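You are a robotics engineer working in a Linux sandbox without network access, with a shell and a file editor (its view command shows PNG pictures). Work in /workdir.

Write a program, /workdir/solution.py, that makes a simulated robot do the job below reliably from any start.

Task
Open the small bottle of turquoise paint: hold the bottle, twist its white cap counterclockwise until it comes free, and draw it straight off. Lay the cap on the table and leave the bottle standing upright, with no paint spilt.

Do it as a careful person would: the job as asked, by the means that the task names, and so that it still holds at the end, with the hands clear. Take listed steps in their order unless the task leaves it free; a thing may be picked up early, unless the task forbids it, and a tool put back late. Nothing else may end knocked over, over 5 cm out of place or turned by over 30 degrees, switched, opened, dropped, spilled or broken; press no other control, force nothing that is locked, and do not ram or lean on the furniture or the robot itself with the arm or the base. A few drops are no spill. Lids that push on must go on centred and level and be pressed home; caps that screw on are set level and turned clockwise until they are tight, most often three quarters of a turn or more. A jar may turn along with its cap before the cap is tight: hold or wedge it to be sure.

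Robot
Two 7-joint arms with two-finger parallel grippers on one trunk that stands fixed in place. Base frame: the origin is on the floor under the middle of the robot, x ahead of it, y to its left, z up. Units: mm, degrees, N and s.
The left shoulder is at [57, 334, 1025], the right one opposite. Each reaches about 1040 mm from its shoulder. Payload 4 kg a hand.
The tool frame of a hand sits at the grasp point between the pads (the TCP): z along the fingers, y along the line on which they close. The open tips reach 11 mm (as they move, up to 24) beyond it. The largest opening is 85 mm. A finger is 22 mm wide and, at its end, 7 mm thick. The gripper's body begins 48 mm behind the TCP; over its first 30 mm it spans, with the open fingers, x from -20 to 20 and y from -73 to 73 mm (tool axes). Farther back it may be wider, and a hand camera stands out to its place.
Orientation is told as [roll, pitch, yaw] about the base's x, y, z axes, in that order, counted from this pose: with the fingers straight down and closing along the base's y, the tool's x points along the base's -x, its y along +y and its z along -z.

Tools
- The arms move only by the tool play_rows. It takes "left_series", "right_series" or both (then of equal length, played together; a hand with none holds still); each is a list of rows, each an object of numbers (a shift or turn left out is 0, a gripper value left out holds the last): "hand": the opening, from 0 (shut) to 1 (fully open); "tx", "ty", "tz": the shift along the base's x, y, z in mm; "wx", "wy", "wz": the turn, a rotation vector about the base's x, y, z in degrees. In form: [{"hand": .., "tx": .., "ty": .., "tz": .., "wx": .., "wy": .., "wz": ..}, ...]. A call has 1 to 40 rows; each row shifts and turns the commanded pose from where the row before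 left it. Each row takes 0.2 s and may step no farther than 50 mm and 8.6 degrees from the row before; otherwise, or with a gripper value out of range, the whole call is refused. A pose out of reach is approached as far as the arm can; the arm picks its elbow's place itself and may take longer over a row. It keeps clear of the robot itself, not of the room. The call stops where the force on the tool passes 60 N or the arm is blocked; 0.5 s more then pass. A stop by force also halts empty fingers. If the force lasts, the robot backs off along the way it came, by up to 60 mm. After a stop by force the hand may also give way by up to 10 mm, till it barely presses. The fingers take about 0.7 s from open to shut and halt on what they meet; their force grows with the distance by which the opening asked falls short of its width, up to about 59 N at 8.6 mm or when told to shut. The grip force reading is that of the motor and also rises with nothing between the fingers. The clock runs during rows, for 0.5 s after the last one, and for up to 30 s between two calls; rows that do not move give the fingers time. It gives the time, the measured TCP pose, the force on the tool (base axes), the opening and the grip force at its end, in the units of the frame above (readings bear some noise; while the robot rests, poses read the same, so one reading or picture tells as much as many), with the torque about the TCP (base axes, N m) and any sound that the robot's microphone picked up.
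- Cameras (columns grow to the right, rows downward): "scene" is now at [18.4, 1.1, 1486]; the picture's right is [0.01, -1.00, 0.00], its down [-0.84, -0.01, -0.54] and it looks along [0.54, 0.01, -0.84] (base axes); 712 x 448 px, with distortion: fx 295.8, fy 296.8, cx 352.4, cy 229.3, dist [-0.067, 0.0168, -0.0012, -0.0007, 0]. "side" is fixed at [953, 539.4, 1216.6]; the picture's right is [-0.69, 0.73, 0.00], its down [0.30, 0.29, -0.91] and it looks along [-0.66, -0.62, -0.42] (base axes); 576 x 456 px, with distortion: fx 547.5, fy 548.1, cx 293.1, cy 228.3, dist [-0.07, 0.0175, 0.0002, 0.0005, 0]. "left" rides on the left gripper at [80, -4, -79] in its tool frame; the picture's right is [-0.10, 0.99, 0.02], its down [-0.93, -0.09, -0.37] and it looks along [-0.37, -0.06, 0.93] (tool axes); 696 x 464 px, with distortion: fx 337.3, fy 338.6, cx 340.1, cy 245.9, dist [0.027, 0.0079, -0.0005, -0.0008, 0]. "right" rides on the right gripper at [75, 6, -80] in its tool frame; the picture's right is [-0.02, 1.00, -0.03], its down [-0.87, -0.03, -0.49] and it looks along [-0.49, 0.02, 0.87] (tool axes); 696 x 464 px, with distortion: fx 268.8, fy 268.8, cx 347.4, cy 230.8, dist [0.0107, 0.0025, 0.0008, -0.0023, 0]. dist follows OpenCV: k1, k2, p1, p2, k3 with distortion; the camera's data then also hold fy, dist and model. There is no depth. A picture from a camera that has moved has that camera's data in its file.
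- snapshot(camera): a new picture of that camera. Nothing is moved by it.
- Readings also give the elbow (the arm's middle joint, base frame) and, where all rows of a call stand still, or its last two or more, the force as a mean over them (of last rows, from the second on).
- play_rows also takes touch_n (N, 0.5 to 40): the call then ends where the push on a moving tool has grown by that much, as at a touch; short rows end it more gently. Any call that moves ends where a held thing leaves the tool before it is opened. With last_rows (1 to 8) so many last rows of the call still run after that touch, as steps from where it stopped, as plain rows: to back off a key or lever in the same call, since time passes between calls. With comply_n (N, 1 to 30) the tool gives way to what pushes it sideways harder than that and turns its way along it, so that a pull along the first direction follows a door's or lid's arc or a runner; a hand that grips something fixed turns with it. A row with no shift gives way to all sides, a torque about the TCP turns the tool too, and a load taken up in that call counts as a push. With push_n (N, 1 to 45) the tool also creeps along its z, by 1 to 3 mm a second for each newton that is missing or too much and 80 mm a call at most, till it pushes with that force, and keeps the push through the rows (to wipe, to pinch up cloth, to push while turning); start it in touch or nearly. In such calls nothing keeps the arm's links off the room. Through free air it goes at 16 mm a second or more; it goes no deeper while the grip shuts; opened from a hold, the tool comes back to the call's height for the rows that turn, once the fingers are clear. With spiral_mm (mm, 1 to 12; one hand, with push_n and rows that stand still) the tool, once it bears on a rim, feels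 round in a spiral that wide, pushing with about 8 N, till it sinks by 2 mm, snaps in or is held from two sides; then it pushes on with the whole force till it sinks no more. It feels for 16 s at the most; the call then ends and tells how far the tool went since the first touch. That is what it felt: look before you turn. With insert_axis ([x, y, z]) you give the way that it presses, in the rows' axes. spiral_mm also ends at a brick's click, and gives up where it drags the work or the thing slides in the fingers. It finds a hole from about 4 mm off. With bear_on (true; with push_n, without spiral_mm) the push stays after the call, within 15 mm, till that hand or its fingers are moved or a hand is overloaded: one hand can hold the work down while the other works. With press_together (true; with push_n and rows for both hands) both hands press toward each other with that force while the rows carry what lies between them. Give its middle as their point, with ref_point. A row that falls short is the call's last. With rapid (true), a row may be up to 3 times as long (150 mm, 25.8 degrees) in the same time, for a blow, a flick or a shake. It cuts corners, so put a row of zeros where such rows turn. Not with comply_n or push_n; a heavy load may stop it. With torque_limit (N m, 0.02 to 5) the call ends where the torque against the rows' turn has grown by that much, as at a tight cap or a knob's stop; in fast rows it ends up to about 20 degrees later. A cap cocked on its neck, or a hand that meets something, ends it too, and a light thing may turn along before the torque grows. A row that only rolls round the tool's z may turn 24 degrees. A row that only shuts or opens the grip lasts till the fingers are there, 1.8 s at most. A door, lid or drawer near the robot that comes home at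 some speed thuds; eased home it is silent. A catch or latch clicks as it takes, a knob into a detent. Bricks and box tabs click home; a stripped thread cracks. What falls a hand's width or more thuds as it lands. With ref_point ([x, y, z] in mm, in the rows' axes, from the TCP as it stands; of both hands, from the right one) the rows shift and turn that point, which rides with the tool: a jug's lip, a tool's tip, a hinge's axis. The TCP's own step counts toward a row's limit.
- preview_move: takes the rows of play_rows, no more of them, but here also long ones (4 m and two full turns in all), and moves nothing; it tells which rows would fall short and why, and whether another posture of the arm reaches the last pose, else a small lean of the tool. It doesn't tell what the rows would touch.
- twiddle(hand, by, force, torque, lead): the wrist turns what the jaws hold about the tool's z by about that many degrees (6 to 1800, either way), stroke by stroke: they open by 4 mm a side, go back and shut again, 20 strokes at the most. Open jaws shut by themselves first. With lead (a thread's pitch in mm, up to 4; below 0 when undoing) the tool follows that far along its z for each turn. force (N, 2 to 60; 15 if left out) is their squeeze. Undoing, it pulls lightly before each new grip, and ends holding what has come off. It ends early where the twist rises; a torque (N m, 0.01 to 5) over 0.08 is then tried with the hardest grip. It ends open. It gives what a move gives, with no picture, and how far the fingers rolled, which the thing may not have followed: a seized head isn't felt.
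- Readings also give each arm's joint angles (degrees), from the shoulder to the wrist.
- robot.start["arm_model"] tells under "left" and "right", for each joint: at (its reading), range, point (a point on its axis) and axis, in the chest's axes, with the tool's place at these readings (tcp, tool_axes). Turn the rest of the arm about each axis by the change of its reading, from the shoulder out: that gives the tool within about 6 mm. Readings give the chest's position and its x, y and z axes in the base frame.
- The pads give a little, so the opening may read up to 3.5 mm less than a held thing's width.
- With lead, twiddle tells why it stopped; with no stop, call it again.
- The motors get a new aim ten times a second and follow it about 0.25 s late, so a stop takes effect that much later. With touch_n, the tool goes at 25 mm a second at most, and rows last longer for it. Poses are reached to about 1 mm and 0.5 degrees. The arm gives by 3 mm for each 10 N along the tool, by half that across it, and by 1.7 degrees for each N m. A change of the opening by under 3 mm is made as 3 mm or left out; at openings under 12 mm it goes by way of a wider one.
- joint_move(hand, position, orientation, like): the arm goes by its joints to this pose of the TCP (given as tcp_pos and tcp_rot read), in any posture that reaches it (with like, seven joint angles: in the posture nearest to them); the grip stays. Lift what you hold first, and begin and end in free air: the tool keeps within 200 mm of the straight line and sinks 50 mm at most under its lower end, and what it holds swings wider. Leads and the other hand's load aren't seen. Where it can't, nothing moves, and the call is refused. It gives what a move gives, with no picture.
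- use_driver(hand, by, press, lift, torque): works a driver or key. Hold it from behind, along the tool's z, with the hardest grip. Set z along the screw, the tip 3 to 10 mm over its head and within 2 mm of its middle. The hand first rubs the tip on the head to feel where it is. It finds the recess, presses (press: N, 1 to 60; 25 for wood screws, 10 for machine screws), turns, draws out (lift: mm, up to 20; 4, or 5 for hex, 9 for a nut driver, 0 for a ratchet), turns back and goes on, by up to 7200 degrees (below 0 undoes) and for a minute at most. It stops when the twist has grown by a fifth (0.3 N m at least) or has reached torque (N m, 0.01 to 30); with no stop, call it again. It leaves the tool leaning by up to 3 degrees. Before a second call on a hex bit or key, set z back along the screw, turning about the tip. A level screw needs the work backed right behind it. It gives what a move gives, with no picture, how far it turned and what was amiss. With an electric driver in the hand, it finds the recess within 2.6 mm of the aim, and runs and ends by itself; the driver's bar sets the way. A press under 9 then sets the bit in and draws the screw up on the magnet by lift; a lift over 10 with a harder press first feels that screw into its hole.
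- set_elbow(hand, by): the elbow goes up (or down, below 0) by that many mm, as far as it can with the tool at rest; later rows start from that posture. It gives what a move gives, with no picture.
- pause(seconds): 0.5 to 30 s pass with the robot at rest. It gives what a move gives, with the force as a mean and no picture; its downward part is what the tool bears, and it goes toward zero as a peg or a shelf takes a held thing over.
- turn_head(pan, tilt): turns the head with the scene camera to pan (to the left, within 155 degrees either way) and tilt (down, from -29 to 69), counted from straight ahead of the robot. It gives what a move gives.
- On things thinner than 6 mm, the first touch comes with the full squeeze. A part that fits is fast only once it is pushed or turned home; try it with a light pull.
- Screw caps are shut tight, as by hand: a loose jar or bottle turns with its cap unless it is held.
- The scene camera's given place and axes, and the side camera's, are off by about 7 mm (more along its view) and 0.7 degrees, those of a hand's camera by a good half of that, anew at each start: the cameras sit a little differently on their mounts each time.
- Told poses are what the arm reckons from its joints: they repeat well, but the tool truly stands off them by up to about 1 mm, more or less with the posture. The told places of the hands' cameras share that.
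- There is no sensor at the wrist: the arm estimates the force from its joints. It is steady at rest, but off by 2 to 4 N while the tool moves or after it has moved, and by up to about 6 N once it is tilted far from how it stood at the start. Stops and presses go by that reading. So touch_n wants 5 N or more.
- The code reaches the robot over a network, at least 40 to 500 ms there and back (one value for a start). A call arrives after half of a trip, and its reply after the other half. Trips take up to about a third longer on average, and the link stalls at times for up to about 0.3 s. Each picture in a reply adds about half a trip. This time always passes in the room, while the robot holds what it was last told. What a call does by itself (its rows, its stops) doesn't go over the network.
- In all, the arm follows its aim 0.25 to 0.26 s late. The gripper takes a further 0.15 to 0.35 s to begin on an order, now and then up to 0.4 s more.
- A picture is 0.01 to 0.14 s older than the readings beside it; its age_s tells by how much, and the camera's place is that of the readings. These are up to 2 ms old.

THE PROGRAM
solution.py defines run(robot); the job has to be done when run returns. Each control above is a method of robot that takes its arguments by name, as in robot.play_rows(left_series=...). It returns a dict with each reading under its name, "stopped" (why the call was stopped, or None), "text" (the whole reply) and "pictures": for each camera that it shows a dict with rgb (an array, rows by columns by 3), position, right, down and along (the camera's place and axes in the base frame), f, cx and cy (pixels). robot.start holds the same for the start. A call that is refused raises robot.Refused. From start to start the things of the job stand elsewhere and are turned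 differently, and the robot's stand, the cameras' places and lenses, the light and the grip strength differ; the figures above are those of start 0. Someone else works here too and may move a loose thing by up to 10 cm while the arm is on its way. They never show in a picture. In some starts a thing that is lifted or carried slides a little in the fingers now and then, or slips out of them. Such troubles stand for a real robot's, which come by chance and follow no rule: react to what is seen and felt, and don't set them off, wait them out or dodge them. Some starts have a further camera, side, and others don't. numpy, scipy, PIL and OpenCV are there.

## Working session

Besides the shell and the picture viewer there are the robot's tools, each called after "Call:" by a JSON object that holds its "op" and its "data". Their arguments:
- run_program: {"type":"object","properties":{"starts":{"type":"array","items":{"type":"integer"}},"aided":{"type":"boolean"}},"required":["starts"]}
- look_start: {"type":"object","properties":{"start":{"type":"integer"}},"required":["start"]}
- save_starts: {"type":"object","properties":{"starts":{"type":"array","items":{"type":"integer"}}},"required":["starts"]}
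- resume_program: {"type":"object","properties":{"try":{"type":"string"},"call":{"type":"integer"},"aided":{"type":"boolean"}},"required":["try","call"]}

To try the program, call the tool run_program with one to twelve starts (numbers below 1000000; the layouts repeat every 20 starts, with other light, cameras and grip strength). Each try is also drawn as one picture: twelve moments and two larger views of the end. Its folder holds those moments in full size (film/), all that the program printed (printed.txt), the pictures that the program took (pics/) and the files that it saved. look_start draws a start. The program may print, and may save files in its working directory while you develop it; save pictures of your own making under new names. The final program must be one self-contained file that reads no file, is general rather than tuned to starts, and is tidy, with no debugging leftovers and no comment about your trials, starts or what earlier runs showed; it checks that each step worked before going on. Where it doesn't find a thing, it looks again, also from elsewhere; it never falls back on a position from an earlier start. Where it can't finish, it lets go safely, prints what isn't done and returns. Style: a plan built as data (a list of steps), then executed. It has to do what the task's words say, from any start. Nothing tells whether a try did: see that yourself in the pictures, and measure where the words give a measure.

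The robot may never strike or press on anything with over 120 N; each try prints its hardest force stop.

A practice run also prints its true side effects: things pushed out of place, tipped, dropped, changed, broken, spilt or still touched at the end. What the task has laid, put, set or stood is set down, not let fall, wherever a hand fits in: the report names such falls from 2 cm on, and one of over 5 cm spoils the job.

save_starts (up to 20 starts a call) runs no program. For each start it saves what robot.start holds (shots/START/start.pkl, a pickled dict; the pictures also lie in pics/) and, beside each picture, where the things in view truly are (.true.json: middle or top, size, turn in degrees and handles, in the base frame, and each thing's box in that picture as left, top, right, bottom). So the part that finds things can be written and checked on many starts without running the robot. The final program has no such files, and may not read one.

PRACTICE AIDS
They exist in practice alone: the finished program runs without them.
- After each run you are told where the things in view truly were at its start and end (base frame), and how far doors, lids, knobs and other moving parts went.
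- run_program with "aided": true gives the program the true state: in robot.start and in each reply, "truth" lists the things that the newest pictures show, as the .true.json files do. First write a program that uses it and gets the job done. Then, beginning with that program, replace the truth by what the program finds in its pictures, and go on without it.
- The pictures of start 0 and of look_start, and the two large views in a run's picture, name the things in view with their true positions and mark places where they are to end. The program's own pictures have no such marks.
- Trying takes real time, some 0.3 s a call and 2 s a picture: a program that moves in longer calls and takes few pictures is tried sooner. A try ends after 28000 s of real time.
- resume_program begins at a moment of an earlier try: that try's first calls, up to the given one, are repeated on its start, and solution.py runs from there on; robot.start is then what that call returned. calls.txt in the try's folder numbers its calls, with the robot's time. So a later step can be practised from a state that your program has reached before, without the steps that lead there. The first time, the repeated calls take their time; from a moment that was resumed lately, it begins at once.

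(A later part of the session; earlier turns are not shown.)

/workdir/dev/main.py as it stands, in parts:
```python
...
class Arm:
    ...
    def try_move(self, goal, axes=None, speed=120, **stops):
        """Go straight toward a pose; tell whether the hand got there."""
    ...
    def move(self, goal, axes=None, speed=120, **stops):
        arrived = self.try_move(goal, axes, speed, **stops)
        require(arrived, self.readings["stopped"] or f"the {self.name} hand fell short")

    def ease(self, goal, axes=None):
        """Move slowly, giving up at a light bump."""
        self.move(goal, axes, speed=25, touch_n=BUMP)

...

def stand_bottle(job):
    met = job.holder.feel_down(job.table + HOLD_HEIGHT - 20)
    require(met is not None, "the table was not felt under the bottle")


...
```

Call:
{"op": "resume_program", "data": {"try": "018_start13", "call": 68}}

```text
start 13: the program crashed; ended at 131 s after 0 calls; force stops 0; side effects: paint turquoise is still touched; picture: runs/020_start13/film.png
truly, at the start (base frame, mm): turquoise paint bottle middle [727.0, -255.0, 800.0], turned 110.0 degrees; turquoise paint bottle cap middle [727.0, -255.0, 844.0], turned 110.0 degrees
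truly, at the end (base frame, mm): turquoise paint bottle middle [726.0, -257.0, 800.0], turned 110.0 degrees; turquoise paint bottle cap middle [726.0, -257.0, 847.0], turned -4.0 degrees; cream rosette middle [812.0, -182.0, 755.0], turned -99.0 degrees; glue gun cord middle [840.0, -460.0, 760.0]; small blue brush middle [888.0, -84.0, 756.0], turned 106.0 degrees; square-cornered wood block middle [993.0, -229.0, 758.0], turned -6.0 degrees; glue gun switch middle [1022.0, -461.0, 783.0], slid to 0.0 (shut 0.0, open 7.0); black medallion middle [1087.0, -137.0, 754.0], turned -130.0 degrees; green glue gun middle [1053.0, -420.0, 766.0], turned 176.0 degrees; black timer case middle [952.0, 95.0, 796.0], turned -133.0 degrees; wax tin lid middle [1160.0, -216.0, 768.0], turned -94.0 degrees; wax tin middle [1160.0, -216.0, 761.0], turned -94.0 degrees; winged plaque middle [1097.0, -16.0, 760.0], turned -115.0 degrees
truly, parts that move: turntable plate turns from 0 (shut) to 360 (open) degrees: 0 at the start, 0 to 0 on the way, 0 at the end; glue gun switch slides from 0 (shut) to 7 (open) mm: 0 at the start, 0 to 0 on the way, 0 at the end; glue gun trigger slides from 0 (shut) to 12 (open) mm: -0 at the start, -0 to -0 on the way, -0 at the end
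t: 130.8
left_tcp_pos: [724.8, -255.9, 801.3]
left_tcp_rot: [3.0, 78.7, 135.5]
left_contact_force: [1.0, -0.9, 2.7]
left_mean force: [0.5, 0.06, 3.41]
left_torque: [0.14, 0.63, 0.02]
left_finger_gap: 34.0
left_grip_force: 52.8
left_joint angles: [29.3, 78.5, -17.8, 68.9, 15.1, -42.5, 8.5]
left_elbow: [422.1, 132.9, 1110.1]
right_tcp_pos: [726.0, -256.5, 874.5]
right_tcp_rot: [-0.6, -0.1, 172.9]
right_contact_force: [0.4, 0.8, 2.1]
right_mean force: [0.32, 0.2, 1.05]
right_torque: [-0.01, 0.1, 0.0]
right_finger_gap: 43.9
right_grip_force: 0.0
right_joint angles: [6.5, 59.0, 1.8, 41.5, -2.2, 79.5, -12.2]
right_elbow: [419.0, -295.0, 1241.0]
right joints allow a turn about the tool's z of: [180.0, -200.0]
Traceback (most recent call last):
  File "solution.py", line 3, in run
    raise SystemError("probe only")
SystemError: probe only
```

```bash
cd /workdir && cat > solution.py <<'EOF'
def run(robot):
    s=robot.start
    print(s["t"], s["stopped"])
    for a in ("left","right"):
        print(a, s[a+"_tcp_pos"], s[a+"_tcp_rot"], s[a+"_contact_force"], s[a+"_torque"], s[a+"_finger_gap"])
    raise SystemError("probe only")
EOF
```

```text
(no output)
```

Call:
{"op": "resume_program", "data": {"try": "018_start13", "call": 64}}

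```text
start 13: the program crashed; ended at 121 s after 0 calls; force stops 0; side effects: paint turquoise is still touched; paint turquoise/cap is still touched; picture: runs/021_start13/film.png
truly, at the start (base frame, mm): turquoise paint bottle middle [727.0, -255.0, 800.0], turned 110.0 degrees; turquoise paint bottle cap middle [727.0, -255.0, 844.0], turned 110.0 degrees
truly, at the end (base frame, mm): turquoise paint bottle middle [727.0, -256.0, 800.0], turned 110.0 degrees; turquoise paint bottle cap middle [726.0, -256.0, 847.0], turned -5.0 degrees; cream rosette middle [812.0, -182.0, 755.0], turned -99.0 degrees; glue gun cord middle [840.0, -460.0, 760.0]; small blue brush middle [888.0, -84.0, 756.0], turned 106.0 degrees; square-cornered wood block middle [993.0, -229.0, 758.0], turned -6.0 degrees; glue gun switch middle [1022.0, -461.0, 783.0], slid to 0.0 (shut 0.0, open 7.0); black medallion middle [1087.0, -137.0, 754.0], turned -130.0 degrees; green glue gun middle [1053.0, -420.0, 766.0], turned 176.0 degrees; black timer case middle [952.0, 95.0, 796.0], turned -133.0 degrees; wax tin lid middle [1160.0, -216.0, 768.0], turned -94.0 degrees; wax tin middle [1160.0, -216.0, 761.0], turned -94.0 degrees; winged plaque middle [1097.0, -16.0, 760.0], turned -115.0 degrees
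truly, parts that move: turntable plate turns from 0 (shut) to 360 (open) degrees: 0 at the start, 0 to 0 on the way, 0 at the end; glue gun switch slides from 0 (shut) to 7 (open) mm: 0 at the start, 0 to 0 on the way, 0 at the end; glue gun trigger slides from 0 (shut) to 12 (open) mm: -0 at the start, -0 to -0 on the way, -0 at the end
121.3 None
left [725.4, -255.4, 801.3] [2.0, 78.8, 134.7] [2.8, -0.2, 0.8] [0.16, 0.35, 0.03] 34.0
right [725.8, -255.7, 863.9] [-0.2, -0.3, 172.9] [-0.6, -0.7, 1.0] [-0.23, 0.14, -0.01] 30.4
Traceback (most recent call last):
  File "solution.py", line 6, in run
    raise SystemError("probe only")
SystemError: probe only
```

Call:
{"op": "resume_program", "data": {"try": "018_start13", "call": 65}}

```text
start 13: the program crashed; ended at 123 s after 0 calls; force stops 0; side effects: paint turquoise is still touched; paint turquoise/cap is still touched; picture: runs/022_start13/film.png
truly, at the start (base frame, mm): turquoise paint bottle middle [727.0, -255.0, 800.0], turned 110.0 degrees; turquoise paint bottle cap middle [727.0, -255.0, 844.0], turned 110.0 degrees
truly, at the end (base frame, mm): turquoise paint bottle middle [726.0, -257.0, 800.0], turned 110.0 degrees; turquoise paint bottle cap middle [726.0, -256.0, 847.0], turned -4.0 degrees; cream rosette middle [812.0, -182.0, 755.0], turned -99.0 degrees; glue gun cord middle [840.0, -460.0, 760.0]; small blue brush middle [888.0, -84.0, 756.0], turned 106.0 degrees; powdered wood tag middle [965.0, -352.0, 754.0], turned -90.0 degrees; square-cornered wood block middle [993.0, -229.0, 758.0], turned -6.0 degrees; glue gun trigger middle [1061.0, -421.0, 766.0], slid to -0.0 (shut 0.0, open 12.0); black medallion middle [1087.0, -137.0, 754.0], turned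 -130.0 degrees; green glue gun middle [1053.0, -420.0, 766.0], turned 176.0 degrees; black timer case middle [952.0, 95.0, 796.0], turned -133.0 degrees; wax tin lid middle [1160.0, -216.0, 768.0], turned -94.0 degrees; wax tin middle [1160.0, -216.0, 761.0], turned -94.0 degrees; winged plaque middle [1097.0, -16.0, 760.0], turned -115.0 degrees
truly, parts that move: glue gun trigger slides from 0 (shut) to 12 (open) mm: -0 at the start, -0 to -0 on the way, -0 at the end
123.1 None
left [724.8, -255.6, 801.7] [3.6, 78.9, 136.2] [1.3, 2.2, 2.7] [-0.1, 0.46, -0.11] 34.0
right [726.2, -255.8, 870.7] [-0.6, -0.1, 172.9] [0.5, 0.1, -1.9] [-0.19, 0.01, -0.04] 30.4
Traceback (most recent call last):
  File "solution.py", line 6, in run
    raise SystemError("probe only")
SystemError: probe only
```

Call:
{"op": "resume_program", "data": {"try": "018_start13", "call": 66}}

```text
start 13: the program crashed; ended at 127 s after 0 calls; force stops 0; side effects: paint turquoise is still touched; picture: runs/023_start13/film.png
truly, at the start (base frame, mm): turquoise paint bottle middle [727.0, -255.0, 800.0], turned 110.0 degrees; turquoise paint bottle cap middle [727.0, -255.0, 844.0], turned 110.0 degrees
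truly, at the end (base frame, mm): turquoise paint bottle middle [726.0, -257.0, 800.0], turned 110.0 degrees; turquoise paint bottle cap middle [726.0, -257.0, 847.0], turned -3.0 degrees; cream rosette middle [812.0, -182.0, 755.0], turned -99.0 degrees; glue gun cord middle [840.0, -460.0, 760.0]; small blue brush middle [888.0, -84.0, 756.0], turned 106.0 degrees; powdered wood tag middle [965.0, -352.0, 754.0], turned -90.0 degrees; square-cornered wood block middle [993.0, -229.0, 758.0], turned -6.0 degrees; glue gun trigger middle [1061.0, -421.0, 766.0], slid to -0.0 (shut 0.0, open 12.0); black medallion middle [1087.0, -137.0, 754.0], turned -130.0 degrees; green glue gun middle [1053.0, -420.0, 766.0], turned 176.0 degrees; black timer case middle [952.0, 95.0, 796.0], turned -133.0 degrees; wax tin lid middle [1160.0, -216.0, 768.0], turned -94.0 degrees; wax tin middle [1160.0, -216.0, 761.0], turned -94.0 degrees; winged plaque middle [1097.0, -16.0, 760.0], turned -115.0 degrees
truly, parts that move: glue gun trigger slides from 0 (shut) to 12 (open) mm: -0 at the start, -0 to -0 on the way, -0 at the end
126.7 stopped in row 14 (right hand): the held thing left the tool; the commanded pose is now the measured one
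left [724.7, -255.9, 801.1] [2.7, 78.7, 135.2] [1.9, 1.2, 1.2] [-0.07, 0.47, -0.22] 34.0
right [725.7, -255.2, 886.6] [-0.6, -0.1, 172.9] [-0.3, 0.7, 1.4] [0.0, -0.11, -0.06] 0.0
Traceback (most recent call last):
  File "solution.py", line 6, in run
    raise SystemError("probe only")
SystemError: probe only
```

Call:
{"op": "resume_program", "data": {"try": "018_start13", "call": 67}}

```text
start 13: the program crashed; ended at 128 s after 0 calls; force stops 0; side effects: paint turquoise is still touched; paint turquoise/cap is still touched; picture: runs/024_start13/film.png
truly, at the start (base frame, mm): turquoise paint bottle middle [727.0, -255.0, 800.0], turned 110.0 degrees; turquoise paint bottle cap middle [727.0, -255.0, 844.0], turned 110.0 degrees
truly, at the end (base frame, mm): turquoise paint bottle middle [726.0, -258.0, 806.0], turned 110.0 degrees; turquoise paint bottle cap middle [726.0, -257.0, 853.0], turned -4.0 degrees; cream rosette middle [812.0, -182.0, 755.0], turned -99.0 degrees; glue gun cord middle [840.0, -460.0, 760.0]; small blue brush middle [888.0, -84.0, 756.0], turned 106.0 degrees; powdered wood tag middle [965.0, -352.0, 754.0], turned -90.0 degrees; square-cornered wood block middle [993.0, -229.0, 758.0], turned -6.0 degrees; glue gun trigger middle [1061.0, -421.0, 766.0], slid to -0.0 (shut 0.0, open 12.0); black medallion middle [1087.0, -137.0, 754.0], turned -130.0 degrees; green glue gun middle [1053.0, -420.0, 766.0], turned 176.0 degrees; black timer case middle [952.0, 95.0, 796.0], turned -133.0 degrees; wax tin lid middle [1160.0, -216.0, 768.0], turned -94.0 degrees; wax tin middle [1160.0, -216.0, 761.0], turned -94.0 degrees; winged plaque middle [1097.0, -16.0, 760.0], turned -115.0 degrees
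truly, parts that move: glue gun trigger slides from 0 (shut) to 12 (open) mm: -0 at the start, -0 to -0 on the way, -0 at the end
128.3 None
left [725.1, -256.7, 807.9] [3.3, 79.4, 135.8] [-1.9, 3.8, 7.8] [-0.15, 0.52, -0.12] 34.0
right [726.1, -256.6, 876.9] [-0.4, 0.0, 172.8] [3.0, -2.9, -5.1] [0.12, -0.1, 0.02] 30.4
Traceback (most recent call last):
  File "solution.py", line 6, in run
    raise SystemError("probe only")
SystemError: probe only
```

Call:
{"op": "resume_program", "data": {"try": "018_start13", "call": 69}}

```text
start 13: the program crashed; ended at 134 s after 0 calls; force stops 0; side effects: paint turquoise is still touched; picture: runs/025_start13/film.png
truly, at the start (base frame, mm): turquoise paint bottle middle [727.0, -255.0, 800.0], turned 110.0 degrees; turquoise paint bottle cap middle [727.0, -255.0, 844.0], turned 110.0 degrees
truly, at the end (base frame, mm): turquoise paint bottle middle [726.0, -257.0, 800.0], turned 110.0 degrees; turquoise paint bottle cap middle [726.0, -257.0, 847.0], turned -4.0 degrees; cream rosette middle [812.0, -182.0, 755.0], turned -99.0 degrees; glue gun cord middle [840.0, -460.0, 760.0]; small blue brush middle [888.0, -84.0, 756.0], turned 106.0 degrees; powdered wood tag middle [965.0, -352.0, 754.0], turned -90.0 degrees; square-cornered wood block middle [993.0, -229.0, 758.0], turned -6.0 degrees; black medallion middle [1087.0, -137.0, 754.0], turned -130.0 degrees; green glue gun middle [1053.0, -420.0, 766.0], turned 176.0 degrees; black timer case middle [952.0, 95.0, 796.0], turned -133.0 degrees; wax tin lid middle [1160.0, -216.0, 768.0], turned -94.0 degrees; wax tin middle [1160.0, -216.0, 761.0], turned -94.0 degrees; winged plaque middle [1097.0, -16.0, 760.0], turned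 -115.0 degrees
133.6 None
left [725.0, -255.9, 801.3] [2.8, 78.8, 135.4] [1.3, -0.8, 1.7] [0.15, 0.59, 0.01] 34.0
right [724.3, -254.0, 869.8] [-0.2, -0.4, 92.7] [-0.9, -0.1, 0.5] [-0.05, -0.15, -0.04] 43.9
Traceback (most recent call last):
  File "solution.py", line 6, in run
    raise SystemError("probe only")
SystemError: probe only
```

```bash
cd /workdir && python3 - <<'EOF'
p='dev/main.py'
s=open(p).read()
old="""            stand_bottle(job)
        turner.move(grip, begin)
"""
new="""            stand_bottle(job)
        if not turner.try_move(grip, begin):
            turner.ease(grip, begin)
"""
assert s.count(old)==1
open(p,'w').write(s.replace(old,new))
EOF
cp dev/main.py solution.py && python3 -c "import solution" && ls runs | sed 's/.*start//' | sort -n | uniq | tr '\n' ' '
```

```text
0 1 2 3 4 5 6 7 8 9 10 11 12 13 14 15 16 17 18 19 20 21 22 23 24 25 26 27 28 29 33 40 41 42 43 44 45 46 47 48 49 53 60 61 62 63 64 65 66 67 68 69 80 81 82 83 84 85 86 88 89 101 102 104 105 120 121 122 123 124 125 126 127 128 129 140 141 142 144 148 149 1200 2001 3002 3421 4003 5004 5562 6005 7006 7783 8007 9008 9904 10009 12345 23446 34567 45688 56789 678901 789005 
```

Call:
{"op": "run_program", "data": {"starts": [40010,40131,40252,40373,40494,40515,40636,40757,40878,40999]}}

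```text
start 40010: the program ran to its end; ended at 166 s after 85 calls; force stops 0; side effects: none; picture: runs/026_start40010/film.png
truly, at the start (base frame, mm): turquoise paint bottle middle [676.0, 167.0, 816.0], turned 143.0 degrees; turquoise paint bottle cap middle [676.0, 167.0, 860.0], turned 143.0 degrees
truly, at the end (base frame, mm): turquoise paint bottle middle [678.0, 166.0, 816.0], turned 142.0 degrees; turquoise paint bottle cap middle [711.0, 273.0, 775.0], turned 102.0 degrees; cream rosette middle [875.0, -63.0, 771.0], turned -109.0 degrees; white mixing cup middle [991.0, 368.0, 784.0], turned -39.0 degrees; black timer case middle [1004.0, 191.0, 815.0], turned -128.0 degrees; small blue brush middle [935.0, 7.0, 772.0], turned 87.0 degrees; gold paint bottle cap middle [1080.0, 421.0, 860.0], turned -114.0 degrees; gold paint bottle middle [1080.0, 421.0, 816.0], turned -114.0 degrees; upturned cap of gold paint middle [1102.0, 310.0, 777.0], turned -51.0 degrees; turntable plate middle [975.0, 584.0, 810.0], turned to 0.0 degrees (shut 0.0, open 360.0); turntable stand middle [975.0, 584.0, 785.0], turned -148.0 degrees
truly, parts that move: turntable plate turns from 0 (shut) to 360 (open) degrees: 0 at the start, 0 to 0 on the way, 0 at the end
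Done: the bottle stands open and its cap lies on the table.

start 40131: the program ran to its end; ended at 165 s after 87 calls; force stops 0; side effects: none; picture: runs/026_start40131/film.png
truly, at the start (base frame, mm): turquoise paint bottle middle [687.0, 190.0, 798.0], turned 15.0 degrees; turquoise paint bottle cap middle [687.0, 190.0, 842.0], turned 15.0 degrees; white mixing cup middle [813.0, 539.0, 767.0], turned -77.0 degrees
truly, at the end (base frame, mm): turquoise paint bottle middle [687.0, 191.0, 798.0], turned 14.0 degrees; turquoise paint bottle cap middle [713.0, 301.0, 758.0], turned -25.0 degrees; small blue brush middle [836.0, 174.0, 754.0], turned 67.0 degrees; black timer case middle [908.0, 340.0, 794.0], turned -123.0 degrees; cream rosette middle [862.0, 24.0, 753.0], turned -127.0 degrees; upturned cap of gold paint middle [914.0, 435.0, 760.0], turned -96.0 degrees; white mixing cup middle [813.0, 539.0, 767.0], turned -77.0 degrees; gold paint bottle cap middle [967.0, 542.0, 842.0], turned -106.0 degrees; gold paint bottle middle [967.0, 542.0, 798.0], turned -106.0 degrees; winged plaque middle [1099.0, 284.0, 758.0], turned -61.0 degrees; black medallion middle [1061.0, 160.0, 752.0], turned -95.0 degrees; empty uncapped paint bottle middle [1067.0, 472.0, 798.0], turned -91.0 degrees; square-cornered wood block middle [1006.0, 28.0, 756.0], turned 4.0 degrees; glue gun cord middle [895.0, -216.0, 758.0]; turntable plate middle [830.0, 714.0, 793.0], turned to -0.0 degrees (shut 0.0, open 360.0); powdered wood tag middle [999.0, -98.0, 752.0], turned -80.0 degrees
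truly, parts that move: turntable plate turns from 0 (shut) to 360 (open) degrees: -0 at the start, -0 to -0 on the way, -0 at the end
Done: the bottle stands open and its cap lies on the table.

start 40252: the program ran to its end; ended at 188 s after 95 calls; force stops 0; side effects: none; picture: runs/026_start40252/film.png
truly, at the start (base frame, mm): turquoise paint bottle middle [729.0, -2.0, 800.0], turned 19.0 degrees; turquoise paint bottle cap middle [729.0, -2.0, 844.0], turned 19.0 degrees
truly, at the end (base frame, mm): turquoise paint bottle middle [650.0, -48.0, 800.0], turned 20.0 degrees; turquoise paint bottle cap middle [702.0, -147.0, 760.0], turned -24.0 degrees; cream rosette middle [824.0, -21.0, 755.0], turned -115.0 degrees; glue gun cord middle [906.0, -311.0, 760.0]; powdered wood tag middle [1014.0, -194.0, 754.0], turned -84.0 degrees; square-cornered wood block middle [1030.0, -68.0, 758.0], turned 0.0 degrees; small blue brush middle [963.0, 88.0, 756.0], turned 42.0 degrees; glue gun switch middle [1083.0, -296.0, 783.0], slid to 0.0 (shut 0.0, open 7.0); black timer case middle [954.0, 249.0, 801.0], turned -127.0 degrees
truly, parts that move: glue gun switch slides from 0 (shut) to 7 (open) mm: 0 at the start, 0 to 0 on the way, 0 at the end; glue gun trigger slides from 0 (shut) to 12 (open) mm: -0 at the start, -0 to -0 on the way, -0 at the end
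Done: the bottle stands open and its cap lies on the table.

start 40373: the program ran to its end; ended at 169 s after 83 calls; force stops 0; side effects: none; picture: runs/026_start40373/film.png
truly, at the start (base frame, mm): turquoise paint bottle middle [727.0, -255.0, 800.0], turned 110.0 degrees; turquoise paint bottle cap middle [727.0, -255.0, 844.0], turned 110.0 degrees
truly, at the end (base frame, mm): turquoise paint bottle middle [730.0, -252.0, 800.0], turned 112.0 degrees; turquoise paint bottle cap middle [709.0, -375.0, 759.0], turned 73.0 degrees; cream rosette middle [811.0, -182.0, 755.0], turned -99.0 degrees; glue gun cord middle [840.0, -460.0, 760.0]; small blue brush middle [888.0, -84.0, 756.0], turned 106.0 degrees; powdered wood tag middle [965.0, -352.0, 754.0], turned -90.0 degrees; glue gun switch middle [1022.0, -461.0, 783.0], slid to 0.0 (shut 0.0, open 7.0); square-cornered wood block middle [993.0, -229.0, 758.0], turned -6.0 degrees; glue gun trigger middle [1061.0, -421.0, 766.0], slid to -0.0 (shut 0.0, open 12.0); green glue gun middle [1053.0, -420.0, 766.0], turned 176.0 degrees; black timer case middle [952.0, 95.0, 796.0], turned -133.0 degrees; glue gun plug middle [976.0, -654.0, 794.0], turned -94.0 degrees; spare hot glue stick middle [1081.0, -547.0, 755.0], turned 86.0 degrees; spare hot glue stick middle [1084.0, -560.0, 755.0], turned 88.0 degrees; black medallion middle [1087.0, -137.0, 754.0], turned -130.0 degrees
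truly, parts that move: turntable plate turns from 0 (shut) to 360 (open) degrees: 0 at the start, 0 to 0 on the way, 0 at the end; glue gun switch slides from 0 (shut) to 7 (open) mm: 0 at the start, 0 to 0 on the way, 0 at the end; glue gun trigger slides from 0 (shut) to 12 (open) mm: -0 at the start, -0 to -0 on the way, -0 at the end
Done: the bottle stands open and its cap lies on the table.

start 40494: the program ran to its end; ended at 196 s after 87 calls; force stops 0; side effects: none; picture: runs/026_start40494/film.png
truly, at the start (base frame, mm): turquoise paint bottle middle [651.0, -98.0, 801.0], turned 107.0 degrees; turquoise paint bottle cap middle [651.0, -98.0, 845.0], turned 107.0 degrees
truly, at the end (base frame, mm): turquoise paint bottle middle [651.0, -100.0, 801.0], turned 108.0 degrees; turquoise paint bottle cap middle [713.0, -195.0, 760.0], turned 67.0 degrees; cream rosette middle [875.0, -136.0, 756.0], turned -75.0 degrees; glue gun cord middle [926.0, -376.0, 761.0]; small blue brush middle [920.0, -14.0, 757.0], turned 52.0 degrees; powdered wood tag middle [1044.0, -275.0, 755.0], turned -88.0 degrees; square-cornered wood block middle [1067.0, -150.0, 759.0], turned -4.0 degrees
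truly, parts that move: glue gun switch slides from 0 (shut) to 7 (open) mm: 0 at the start, 0 to 0 on the way, 0 at the end
Done: the bottle stands open and its cap lies on the table.

start 40515: the program ran to its end; ended at 174 s after 89 calls; force stops 0; side effects: none; picture: runs/026_start40515/film.png
truly, at the start (base frame, mm): turquoise paint bottle middle [691.0, 219.0, 801.0], turned 101.0 degrees; turquoise paint bottle cap middle [691.0, 219.0, 845.0], turned 101.0 degrees
truly, at the end (base frame, mm): turquoise paint bottle middle [691.0, 222.0, 801.0], turned 99.0 degrees; turquoise paint bottle cap middle [700.0, 336.0, 760.0], turned 59.0 degrees; black timer case middle [1004.0, 306.0, 802.0], turned -125.0 degrees; small blue brush middle [930.0, 136.0, 757.0], turned 89.0 degrees; white mixing cup middle [985.0, 503.0, 769.0], turned -81.0 degrees; turntable plate middle [916.0, 641.0, 796.0], turned to 0.0 degrees (shut 0.0, open 360.0); cream rosette middle [971.0, -3.0, 756.0], turned -71.0 degrees; turntable stand middle [916.0, 641.0, 770.0], turned -74.0 degrees; upturned cap of gold paint middle [1096.0, 459.0, 763.0], turned -98.0 degrees
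truly, parts that move: turntable plate turns from 0 (shut) to 360 (open) degrees: 0 at the start, 0 to 0 on the way, 0 at the end
Done: the bottle stands open and its cap lies on the table.

start 40636: the program ran to its end; ended at 158 s after 85 calls; force stops 0; side effects: none; picture: runs/026_start40636/film.png
truly, at the start (base frame, mm): turquoise paint bottle middle [575.0, 120.0, 802.0], turned 36.0 degrees; turquoise paint bottle cap middle [575.0, 120.0, 846.0], turned 36.0 degrees; white mixing cup middle [862.0, 376.0, 771.0], turned -111.0 degrees
truly, at the end (base frame, mm): turquoise paint bottle middle [577.0, 120.0, 802.0], turned 36.0 degrees; turquoise paint bottle cap middle [661.0, 196.0, 761.0], turned -4.0 degrees; white mixing cup middle [862.0, 376.0, 771.0], turned -111.0 degrees; black timer case middle [947.0, 151.0, 800.0], turned -131.0 degrees; cream rosette middle [820.0, -111.0, 758.0], turned -40.0 degrees; upturned cap of gold paint middle [959.0, 265.0, 764.0], turned -69.0 degrees; small blue brush middle [947.0, 6.0, 758.0], turned 46.0 degrees; turntable plate middle [905.0, 499.0, 797.0], turned to 0.0 degrees (shut 0.0, open 360.0); turntable stand middle [905.0, 499.0, 771.0], turned -36.0 degrees; gold paint bottle cap middle [1032.0, 409.0, 846.0], turned -116.0 degrees; gold paint bottle middle [1032.0, 410.0, 802.0], turned -116.0 degrees
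truly, parts that move: turntable plate turns from 0 (shut) to 360 (open) degrees: 0 at the start, 0 to 0 on the way, 0 at the end
Done: the bottle stands open and its cap lies on the table.

start 40757: the program ran to its end; ended at 206 s after 96 calls; force stops 0; side effects: none; picture: runs/026_start40757/film.png
truly, at the start (base frame, mm): turquoise paint bottle middle [789.0, -295.0, 816.0], turned 81.0 degrees; turquoise paint bottle cap middle [789.0, -295.0, 860.0], turned 81.0 degrees; glue gun cord middle [881.0, -463.0, 776.0]
truly, at the end (base frame, mm): turquoise paint bottle middle [722.0, -305.0, 816.0], turned 83.0 degrees; turquoise paint bottle cap middle [721.0, -415.0, 776.0], turned 49.0 degrees; glue gun cord middle [881.0, -463.0, 776.0]; cream rosette middle [886.0, -144.0, 772.0], turned -85.0 degrees; powdered wood tag middle [1013.0, -353.0, 770.0], turned -91.0 degrees; glue gun switch middle [1070.0, -461.0, 800.0], slid to 0.0 (shut 0.0, open 7.0); glue gun plug middle [1021.0, -654.0, 810.0], turned -95.0 degrees; square-cornered wood block middle [1043.0, -230.0, 775.0], turned -7.0 degrees; glue gun trigger middle [1108.0, -423.0, 783.0], slid to -0.0 (shut 0.0, open 12.0); green glue gun middle [1101.0, -421.0, 783.0], turned 175.0 degrees; small blue brush middle [999.0, -80.0, 773.0], turned 33.0 degrees
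truly, parts that move: glue gun switch slides from 0 (shut) to 7 (open) mm: 0 at the start, 0 to 0 on the way, 0 at the end; glue gun trigger slides from 0 (shut) to 12 (open) mm: -0 at the start, -0 to -0 on the way, -0 at the end
Done: the bottle stands open and its cap lies on the table.

start 40878: the program ran to its end; ended at 212 s after 96 calls; force stops 0; side effects: none; picture: runs/026_start40878/film.png
truly, at the start (base frame, mm): turquoise paint bottle middle [744.0, -81.0, 815.0], turned 71.0 degrees; turquoise paint bottle cap middle [744.0, -81.0, 859.0], turned 71.0 degrees
truly, at the end (base frame, mm): turquoise paint bottle middle [675.0, -109.0, 815.0], turned 70.0 degrees; turquoise paint bottle cap middle [706.0, -219.0, 774.0], turned 30.0 degrees; glue gun cord middle [941.0, -286.0, 775.0]; cream rosette middle [917.0, -24.0, 770.0], turned -77.0 degrees; small blue brush middle [892.0, 104.0, 771.0], turned 45.0 degrees; powdered wood tag middle [1050.0, -162.0, 769.0], turned -80.0 degrees; square-cornered wood block middle [1057.0, -35.0, 773.0], turned 4.0 degrees; glue gun switch middle [1126.0, -258.0, 798.0], slid to 0.0 (shut 0.0, open 7.0)
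truly, parts that move: glue gun switch slides from 0 (shut) to 7 (open) mm: 0 at the start, 0 to 0 on the way, 0 at the end; glue gun trigger slides from 0 (shut) to 12 (open) mm: -0 at the start, -0 to -0 on the way, -0 at the end
Done: the bottle stands open and its cap lies on the table.

start 40999: the program ran to its end; ended at 195 s after 98 calls; force stops 0; side effects: none; picture: runs/026_start40999/film.png
truly, at the start (base frame, mm): turquoise paint bottle middle [830.0, -36.0, 800.0], turned -82.0 degrees; turquoise paint bottle cap middle [829.0, -36.0, 844.0], turned -82.0 degrees
truly, at the end (base frame, mm): turquoise paint bottle middle [674.0, -98.0, 799.0], turned -82.0 degrees; turquoise paint bottle cap middle [673.0, -212.0, 759.0], turned -123.0 degrees; glue gun cord middle [914.0, -322.0, 759.0]; cream rosette middle [922.0, -46.0, 754.0], turned -131.0 degrees; powdered wood tag middle [1015.0, -222.0, 753.0], turned -87.0 degrees; square-cornered wood block middle [1037.0, -97.0, 758.0], turned -3.0 degrees; small blue brush middle [986.0, 75.0, 755.0], turned 54.0 degrees
truly, parts that move: glue gun trigger slides from 0 (shut) to 12 (open) mm: -0 at the start, -0 to -0 on the way, -0 at the end; glue gun switch slides from 0 (shut) to 7 (open) mm: 0 at the start, 0 to 0 on the way, 0 at the end
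Done: the bottle stands open and its cap lies on the table.
```

Call:
{"op": "run_program", "data": {"starts": [51000,51121,51242,51363,51484,51505,51626,51747,51868,51989]}}

```text
start 51000: the program ran to its end; ended at 182 s after 89 calls; force stops 0; side effects: none; picture: runs/027_start51000/film.png
truly, at the start (base frame, mm): turquoise paint bottle middle [668.0, 99.0, 812.0], turned 176.0 degrees; turquoise paint bottle cap middle [668.0, 99.0, 856.0], turned 176.0 degrees
truly, at the end (base frame, mm): turquoise paint bottle middle [668.0, 100.0, 812.0], turned 177.0 degrees; turquoise paint bottle cap middle [715.0, 203.0, 772.0], turned 136.0 degrees; white mixing cup middle [900.0, 367.0, 781.0], turned -91.0 degrees; black timer case middle [985.0, 219.0, 810.0], turned -126.0 degrees; cream rosette middle [873.0, -37.0, 767.0], turned -107.0 degrees; small blue brush middle [1006.0, 91.0, 768.0], turned 127.0 degrees; turntable plate middle [905.0, 535.0, 807.0], turned to 0.0 degrees (shut 0.0, open 360.0); turntable stand middle [905.0, 535.0, 782.0], turned -59.0 degrees; gold paint bottle cap middle [1054.0, 427.0, 857.0], turned -100.0 degrees; gold paint bottle middle [1054.0, 427.0, 813.0], turned -100.0 degrees; empty uncapped paint bottle middle [1112.0, 372.0, 813.0], turned -66.0 degrees
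truly, parts that move: turntable plate turns from 0 (shut) to 360 (open) degrees: 0 at the start, 0 to 0 on the way, 0 at the end
Done: the bottle stands open and its cap lies on the table.

start 51121: the program ran to its end; ended at 185 s after 98 calls; force stops 0; side effects: none; picture: runs/027_start51121/film.png
truly, at the start (base frame, mm): turquoise paint bottle middle [801.0, 246.0, 803.0], turned 122.0 degrees; turquoise paint bottle cap middle [801.0, 246.0, 847.0], turned 122.0 degrees; turntable plate middle [897.0, 642.0, 797.0], turned to -0.0 degrees (shut 0.0, open 360.0)
truly, at the end (base frame, mm): turquoise paint bottle middle [711.0, 257.0, 803.0], turned 121.0 degrees; turquoise paint bottle cap middle [697.0, 371.0, 762.0], turned 81.0 degrees; small blue brush middle [897.0, 154.0, 759.0], turned 102.0 degrees; cream rosette middle [854.0, 24.0, 758.0], turned -37.0 degrees; black timer case middle [953.0, 294.0, 802.0], turned -126.0 degrees; white mixing cup middle [970.0, 506.0, 771.0], turned -84.0 degrees; turntable plate middle [897.0, 642.0, 797.0], turned to -0.0 degrees (shut 0.0, open 360.0); upturned cap of gold paint middle [1025.0, 394.0, 764.0], turned -94.0 degrees; gold paint bottle cap middle [1046.0, 456.0, 847.0], turned -68.0 degrees; turntable stand middle [897.0, 642.0, 772.0], turned -141.0 degrees; gold paint bottle middle [1046.0, 456.0, 803.0], turned -68.0 degrees
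truly, parts that move: turntable plate turns from 0 (shut) to 360 (open) degrees: -0 at the start, -0 to -0 on the way, -0 at the end
Done: the bottle stands open and its cap lies on the table.

start 51242: the program ran to its end; ended at 170 s after 89 calls; force stops 0; side effects: none; picture: runs/027_start51242/film.png
truly, at the start (base frame, mm): turquoise paint bottle middle [587.0, -18.0, 805.0], turned 47.0 degrees; turquoise paint bottle cap middle [587.0, -18.0, 849.0], turned 47.0 degrees; glue gun cord middle [902.0, -364.0, 765.0]
truly, at the end (base frame, mm): turquoise paint bottle middle [588.0, -20.0, 805.0], turned 47.0 degrees; turquoise paint bottle cap middle [694.0, -92.0, 764.0], turned 10.0 degrees; cream rosette middle [900.0, -119.0, 760.0], turned -49.0 degrees; small blue brush middle [953.0, 15.0, 761.0], turned 49.0 degrees; square-cornered wood block middle [1016.0, -135.0, 763.0], turned 0.0 degrees; glue gun cord middle [902.0, -364.0, 765.0]; black timer case middle [941.0, 182.0, 799.0], turned -127.0 degrees; powdered wood tag middle [1001.0, -261.0, 759.0], turned -84.0 degrees
Done: the bottle stands open and its cap lies on the table.

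start 51363: the program ran to its end; ended at 184 s after 87 calls; force stops 0; side effects: none; picture: runs/027_start51363/film.png
truly, at the start (base frame, mm): turquoise paint bottle middle [681.0, 81.0, 810.0], turned 53.0 degrees; turquoise paint bottle cap middle [681.0, 81.0, 854.0], turned 53.0 degrees
truly, at the end (base frame, mm): turquoise paint bottle middle [681.0, 83.0, 810.0], turned 54.0 degrees; turquoise paint bottle cap middle [717.0, 191.0, 770.0], turned 13.0 degrees; black timer case middle [1001.0, 202.0, 811.0], turned -129.0 degrees; small blue brush middle [922.0, 19.0, 767.0], turned 36.0 degrees; white mixing cup middle [917.0, 381.0, 779.0], turned -133.0 degrees; cream rosette middle [941.0, -52.0, 766.0], turned -97.0 degrees; upturned cap of gold paint middle [993.0, 350.0, 772.0], turned -59.0 degrees; turntable plate middle [953.0, 497.0, 805.0], turned to 0.0 degrees (shut 0.0, open 360.0); turntable stand middle [953.0, 497.0, 780.0], turned -136.0 degrees; winged plaque middle [1129.0, 125.0, 770.0], turned -49.0 degrees; gold paint bottle cap middle [1063.0, 449.0, 855.0], turned -70.0 degrees; gold paint bottle middle [1063.0, 449.0, 811.0], turned -70.0 degrees
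truly, parts that move: turntable plate turns from 0 (shut) to 360 (open) degrees: 0 at the start, 0 to 0 on the way, 0 at the end
Done: the bottle stands open and its cap lies on the table.

start 51484: the program ran to its end; ended at 184 s after 96 calls; force stops 0; side effects: none; picture: runs/027_start51484/film.png
truly, at the start (base frame, mm): turquoise paint bottle middle [781.0, 88.0, 803.0], turned 23.0 degrees; turquoise paint bottle cap middle [781.0, 88.0, 847.0], turned 23.0 degrees; cream rosette middle [846.0, -126.0, 758.0], turned -65.0 degrees
truly, at the end (base frame, mm): turquoise paint bottle middle [689.0, 134.0, 803.0], turned 24.0 degrees; turquoise paint bottle cap middle [728.0, 237.0, 763.0], turned -16.0 degrees; black timer case middle [995.0, 184.0, 798.0], turned -132.0 degrees; upturned cap of gold paint middle [991.0, 297.0, 765.0], turned -42.0 degrees; small blue brush middle [900.0, -9.0, 759.0], turned 114.0 degrees; cream rosette middle [846.0, -126.0, 758.0], turned -65.0 degrees; white mixing cup middle [992.0, 371.0, 772.0], turned -113.0 degrees; turntable plate middle [980.0, 491.0, 798.0], turned to 0.0 degrees (shut 0.0, open 360.0); turntable stand middle [980.0, 491.0, 772.0], turned -57.0 degrees; gold paint bottle cap middle [1129.0, 406.0, 847.0], turned -139.0 degrees; winged plaque middle [1130.0, 95.0, 763.0], turned -70.0 degrees
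truly, parts that move: turntable plate turns from 0 (shut) to 360 (open) degrees: 0 at the start, 0 to 0 on the way, 0 at the end
Done: the bottle stands open and its cap lies on the table.

start 51505: the program ran to its end; ended at 185 s after 96 calls; force stops 0; side effects: none; picture: runs/027_start51505/film.png
truly, at the start (base frame, mm): turquoise paint bottle middle [834.0, 121.0, 804.0], turned -124.0 degrees; turquoise paint bottle cap middle [834.0, 121.0, 848.0], turned -124.0 degrees
truly, at the end (base frame, mm): turquoise paint bottle middle [699.0, 162.0, 804.0], turned -125.0 degrees; turquoise paint bottle cap middle [725.0, 266.0, 764.0], turned -164.0 degrees; small blue brush middle [928.0, 156.0, 760.0], turned 110.0 degrees; black timer case middle [994.0, 277.0, 800.0], turned -126.0 degrees; white mixing cup middle [916.0, 452.0, 773.0], turned -86.0 degrees; cream rosette middle [889.0, -41.0, 759.0], turned -74.0 degrees; upturned cap of gold paint middle [1046.0, 432.0, 766.0], turned -55.0 degrees; turntable plate middle [928.0, 583.0, 799.0], turned to 0.0 degrees (shut 0.0, open 360.0); turntable stand middle [928.0, 583.0, 773.0], turned -30.0 degrees; winged plaque middle [1135.0, 229.0, 764.0], turned -28.0 degrees
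truly, parts that move: turntable plate turns from 0 (shut) to 360 (open) degrees: 0 at the start, 0 to 0 on the way, 0 at the end
Done: the bottle stands open and its cap lies on the table.

start 51626: the program ran to its end; ended at 183 s after 87 calls; force stops 0; side effects: none; picture: runs/027_start51626/film.png
truly, at the start (base frame, mm): turquoise paint bottle middle [679.0, 170.0, 804.0], turned 3.0 degrees; turquoise paint bottle cap middle [679.0, 170.0, 848.0], turned 3.0 degrees
truly, at the end (base frame, mm): turquoise paint bottle middle [675.0, 176.0, 804.0], turned 6.0 degrees; turquoise paint bottle cap middle [724.0, 278.0, 764.0], turned -33.0 degrees; white mixing cup middle [974.0, 306.0, 773.0], turned -119.0 degrees; black timer case middle [1020.0, 124.0, 805.0], turned -131.0 degrees; turntable plate middle [1030.0, 444.0, 799.0], turned to 0.0 degrees (shut 0.0, open 360.0); upturned cap of gold paint middle [1067.0, 264.0, 766.0], turned -84.0 degrees; turntable stand middle [1030.0, 444.0, 774.0], turned -133.0 degrees; small blue brush middle [938.0, -42.0, 761.0], turned 24.0 degrees; gold paint bottle cap middle [1099.0, 321.0, 849.0], turned -25.0 degrees; gold paint bottle middle [1099.0, 321.0, 805.0], turned -25.0 degrees; cream rosette middle [917.0, -183.0, 760.0], turned -86.0 degrees
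truly, parts that move: turntable plate turns from 0 (shut) to 360 (open) degrees: 0 at the start, 0 to 0 on the way, 0 at the end
Done: the bottle stands open and its cap lies on the table.

start 51747: the program ran to its end; ended at 185 s after 87 calls; force stops 0; side effects: none; picture: runs/027_start51747/film.png
truly, at the start (base frame, mm): turquoise paint bottle middle [677.0, 86.0, 803.0], turned 97.0 degrees; turquoise paint bottle cap middle [677.0, 86.0, 847.0], turned 97.0 degrees; cream rosette middle [886.0, -65.0, 758.0], turned -122.0 degrees
truly, at the end (base frame, mm): turquoise paint bottle middle [676.0, 90.0, 803.0], turned 96.0 degrees; turquoise paint bottle cap middle [700.0, 197.0, 762.0], turned 56.0 degrees; black timer case middle [962.0, 248.0, 801.0], turned -128.0 degrees; cream rosette middle [886.0, -65.0, 758.0], turned -122.0 degrees; small blue brush middle [947.0, 47.0, 759.0], turned 18.0 degrees; white mixing cup middle [938.0, 381.0, 771.0], turned -132.0 degrees; winged plaque middle [1107.0, 188.0, 763.0], turned -30.0 degrees; glue gun cord middle [895.0, -309.0, 763.0]; gold paint bottle cap middle [1032.0, 484.0, 847.0], turned -41.0 degrees; square-cornered wood block middle [1033.0, -70.0, 761.0], turned -1.0 degrees
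Done: the bottle stands open and its cap lies on the table.

start 51868: the program ran to its end; ended at 203 s after 96 calls; force stops 0; side effects: none; picture: runs/027_start51868/film.png
truly, at the start (base frame, mm): turquoise paint bottle middle [759.0, 162.0, 813.0], turned 141.0 degrees; turquoise paint bottle cap middle [759.0, 162.0, 857.0], turned 141.0 degrees
truly, at the end (base frame, mm): turquoise paint bottle middle [697.0, 173.0, 813.0], turned 143.0 degrees; turquoise paint bottle cap middle [732.0, 279.0, 772.0], turned 103.0 degrees; black timer case middle [958.0, 257.0, 810.0], turned -125.0 degrees; small blue brush middle [890.0, 39.0, 769.0], turned 45.0 degrees; white mixing cup middle [919.0, 475.0, 782.0], turned -111.0 degrees; cream rosette middle [944.0, 7.0, 768.0], turned -106.0 degrees; turntable plate middle [906.0, 621.0, 808.0], turned to 0.0 degrees (shut 0.0, open 360.0); turntable stand middle [906.0, 621.0, 782.0], turned -104.0 degrees; winged plaque middle [1112.0, 207.0, 773.0], turned -32.0 degrees; rinse jar middle [1046.0, 549.0, 810.0], turned -74.0 degrees; gold paint bottle cap middle [1112.0, 482.0, 857.0], turned -98.0 degrees; gold paint bottle middle [1112.0, 482.0, 813.0], turned -98.0 degrees
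truly, parts that move: turntable plate turns from 0 (shut) to 360 (open) degrees: 0 at the start, 0 to 0 on the way, 0 at the end
Done: the bottle stands open and its cap lies on the table.

start 51989: the program ran to its end; ended at 194 s after 97 calls; force stops 0; side effects: none; picture: runs/027_start51989/film.png
truly, at the start (base frame, mm): turquoise paint bottle middle [774.0, -2.0, 805.0], turned 55.0 degrees; turquoise paint bottle cap middle [774.0, -2.0, 849.0], turned 55.0 degrees
truly, at the end (base frame, mm): turquoise paint bottle middle [659.0, -63.0, 805.0], turned 55.0 degrees; turquoise paint bottle cap middle [710.0, -164.0, 764.0], turned 15.0 degrees; cream rosette middle [872.0, -177.0, 760.0], turned -91.0 degrees; small blue brush middle [959.0, -152.0, 761.0], turned 90.0 degrees; black timer case middle [1027.0, 47.0, 804.0], turned -136.0 degrees; square-cornered wood block middle [1056.0, -278.0, 763.0], turned -8.0 degrees; glue gun cord middle [925.0, -481.0, 765.0]; powdered wood tag middle [1022.0, -401.0, 759.0], turned -92.0 degrees
Done: the bottle stands open and its cap lies on the table.
```

```bash
cd /workdir && python3 - <<'EOF'
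import glob
from PIL import Image, ImageDraw
for tag in ("026","027"):
    fs=sorted(glob.glob(f"runs/{tag}_*/film.png"))
    W,H=480,300
    M=Image.new("RGB",(W*4,H*5))
    for i,f in enumerate(fs):
        im=Image.open(f).convert("RGB"); w,h=im.size
        c=im.crop((0,h-400,w,h)).resize((2*W,H))
        ImageDraw.Draw(c).text((4,4),f.split('/')[1],fill=(255,255,255))
        M.paste(c,((i%2)*2*W,(i//2)*H))
    M.save(f"dev/ends_{tag}.png")
EOF
cmp dev/main.py solution.py && echo same; grep -nE "open\(|pickle|truth|start [0-9]" solution.py
```

```text
same
```

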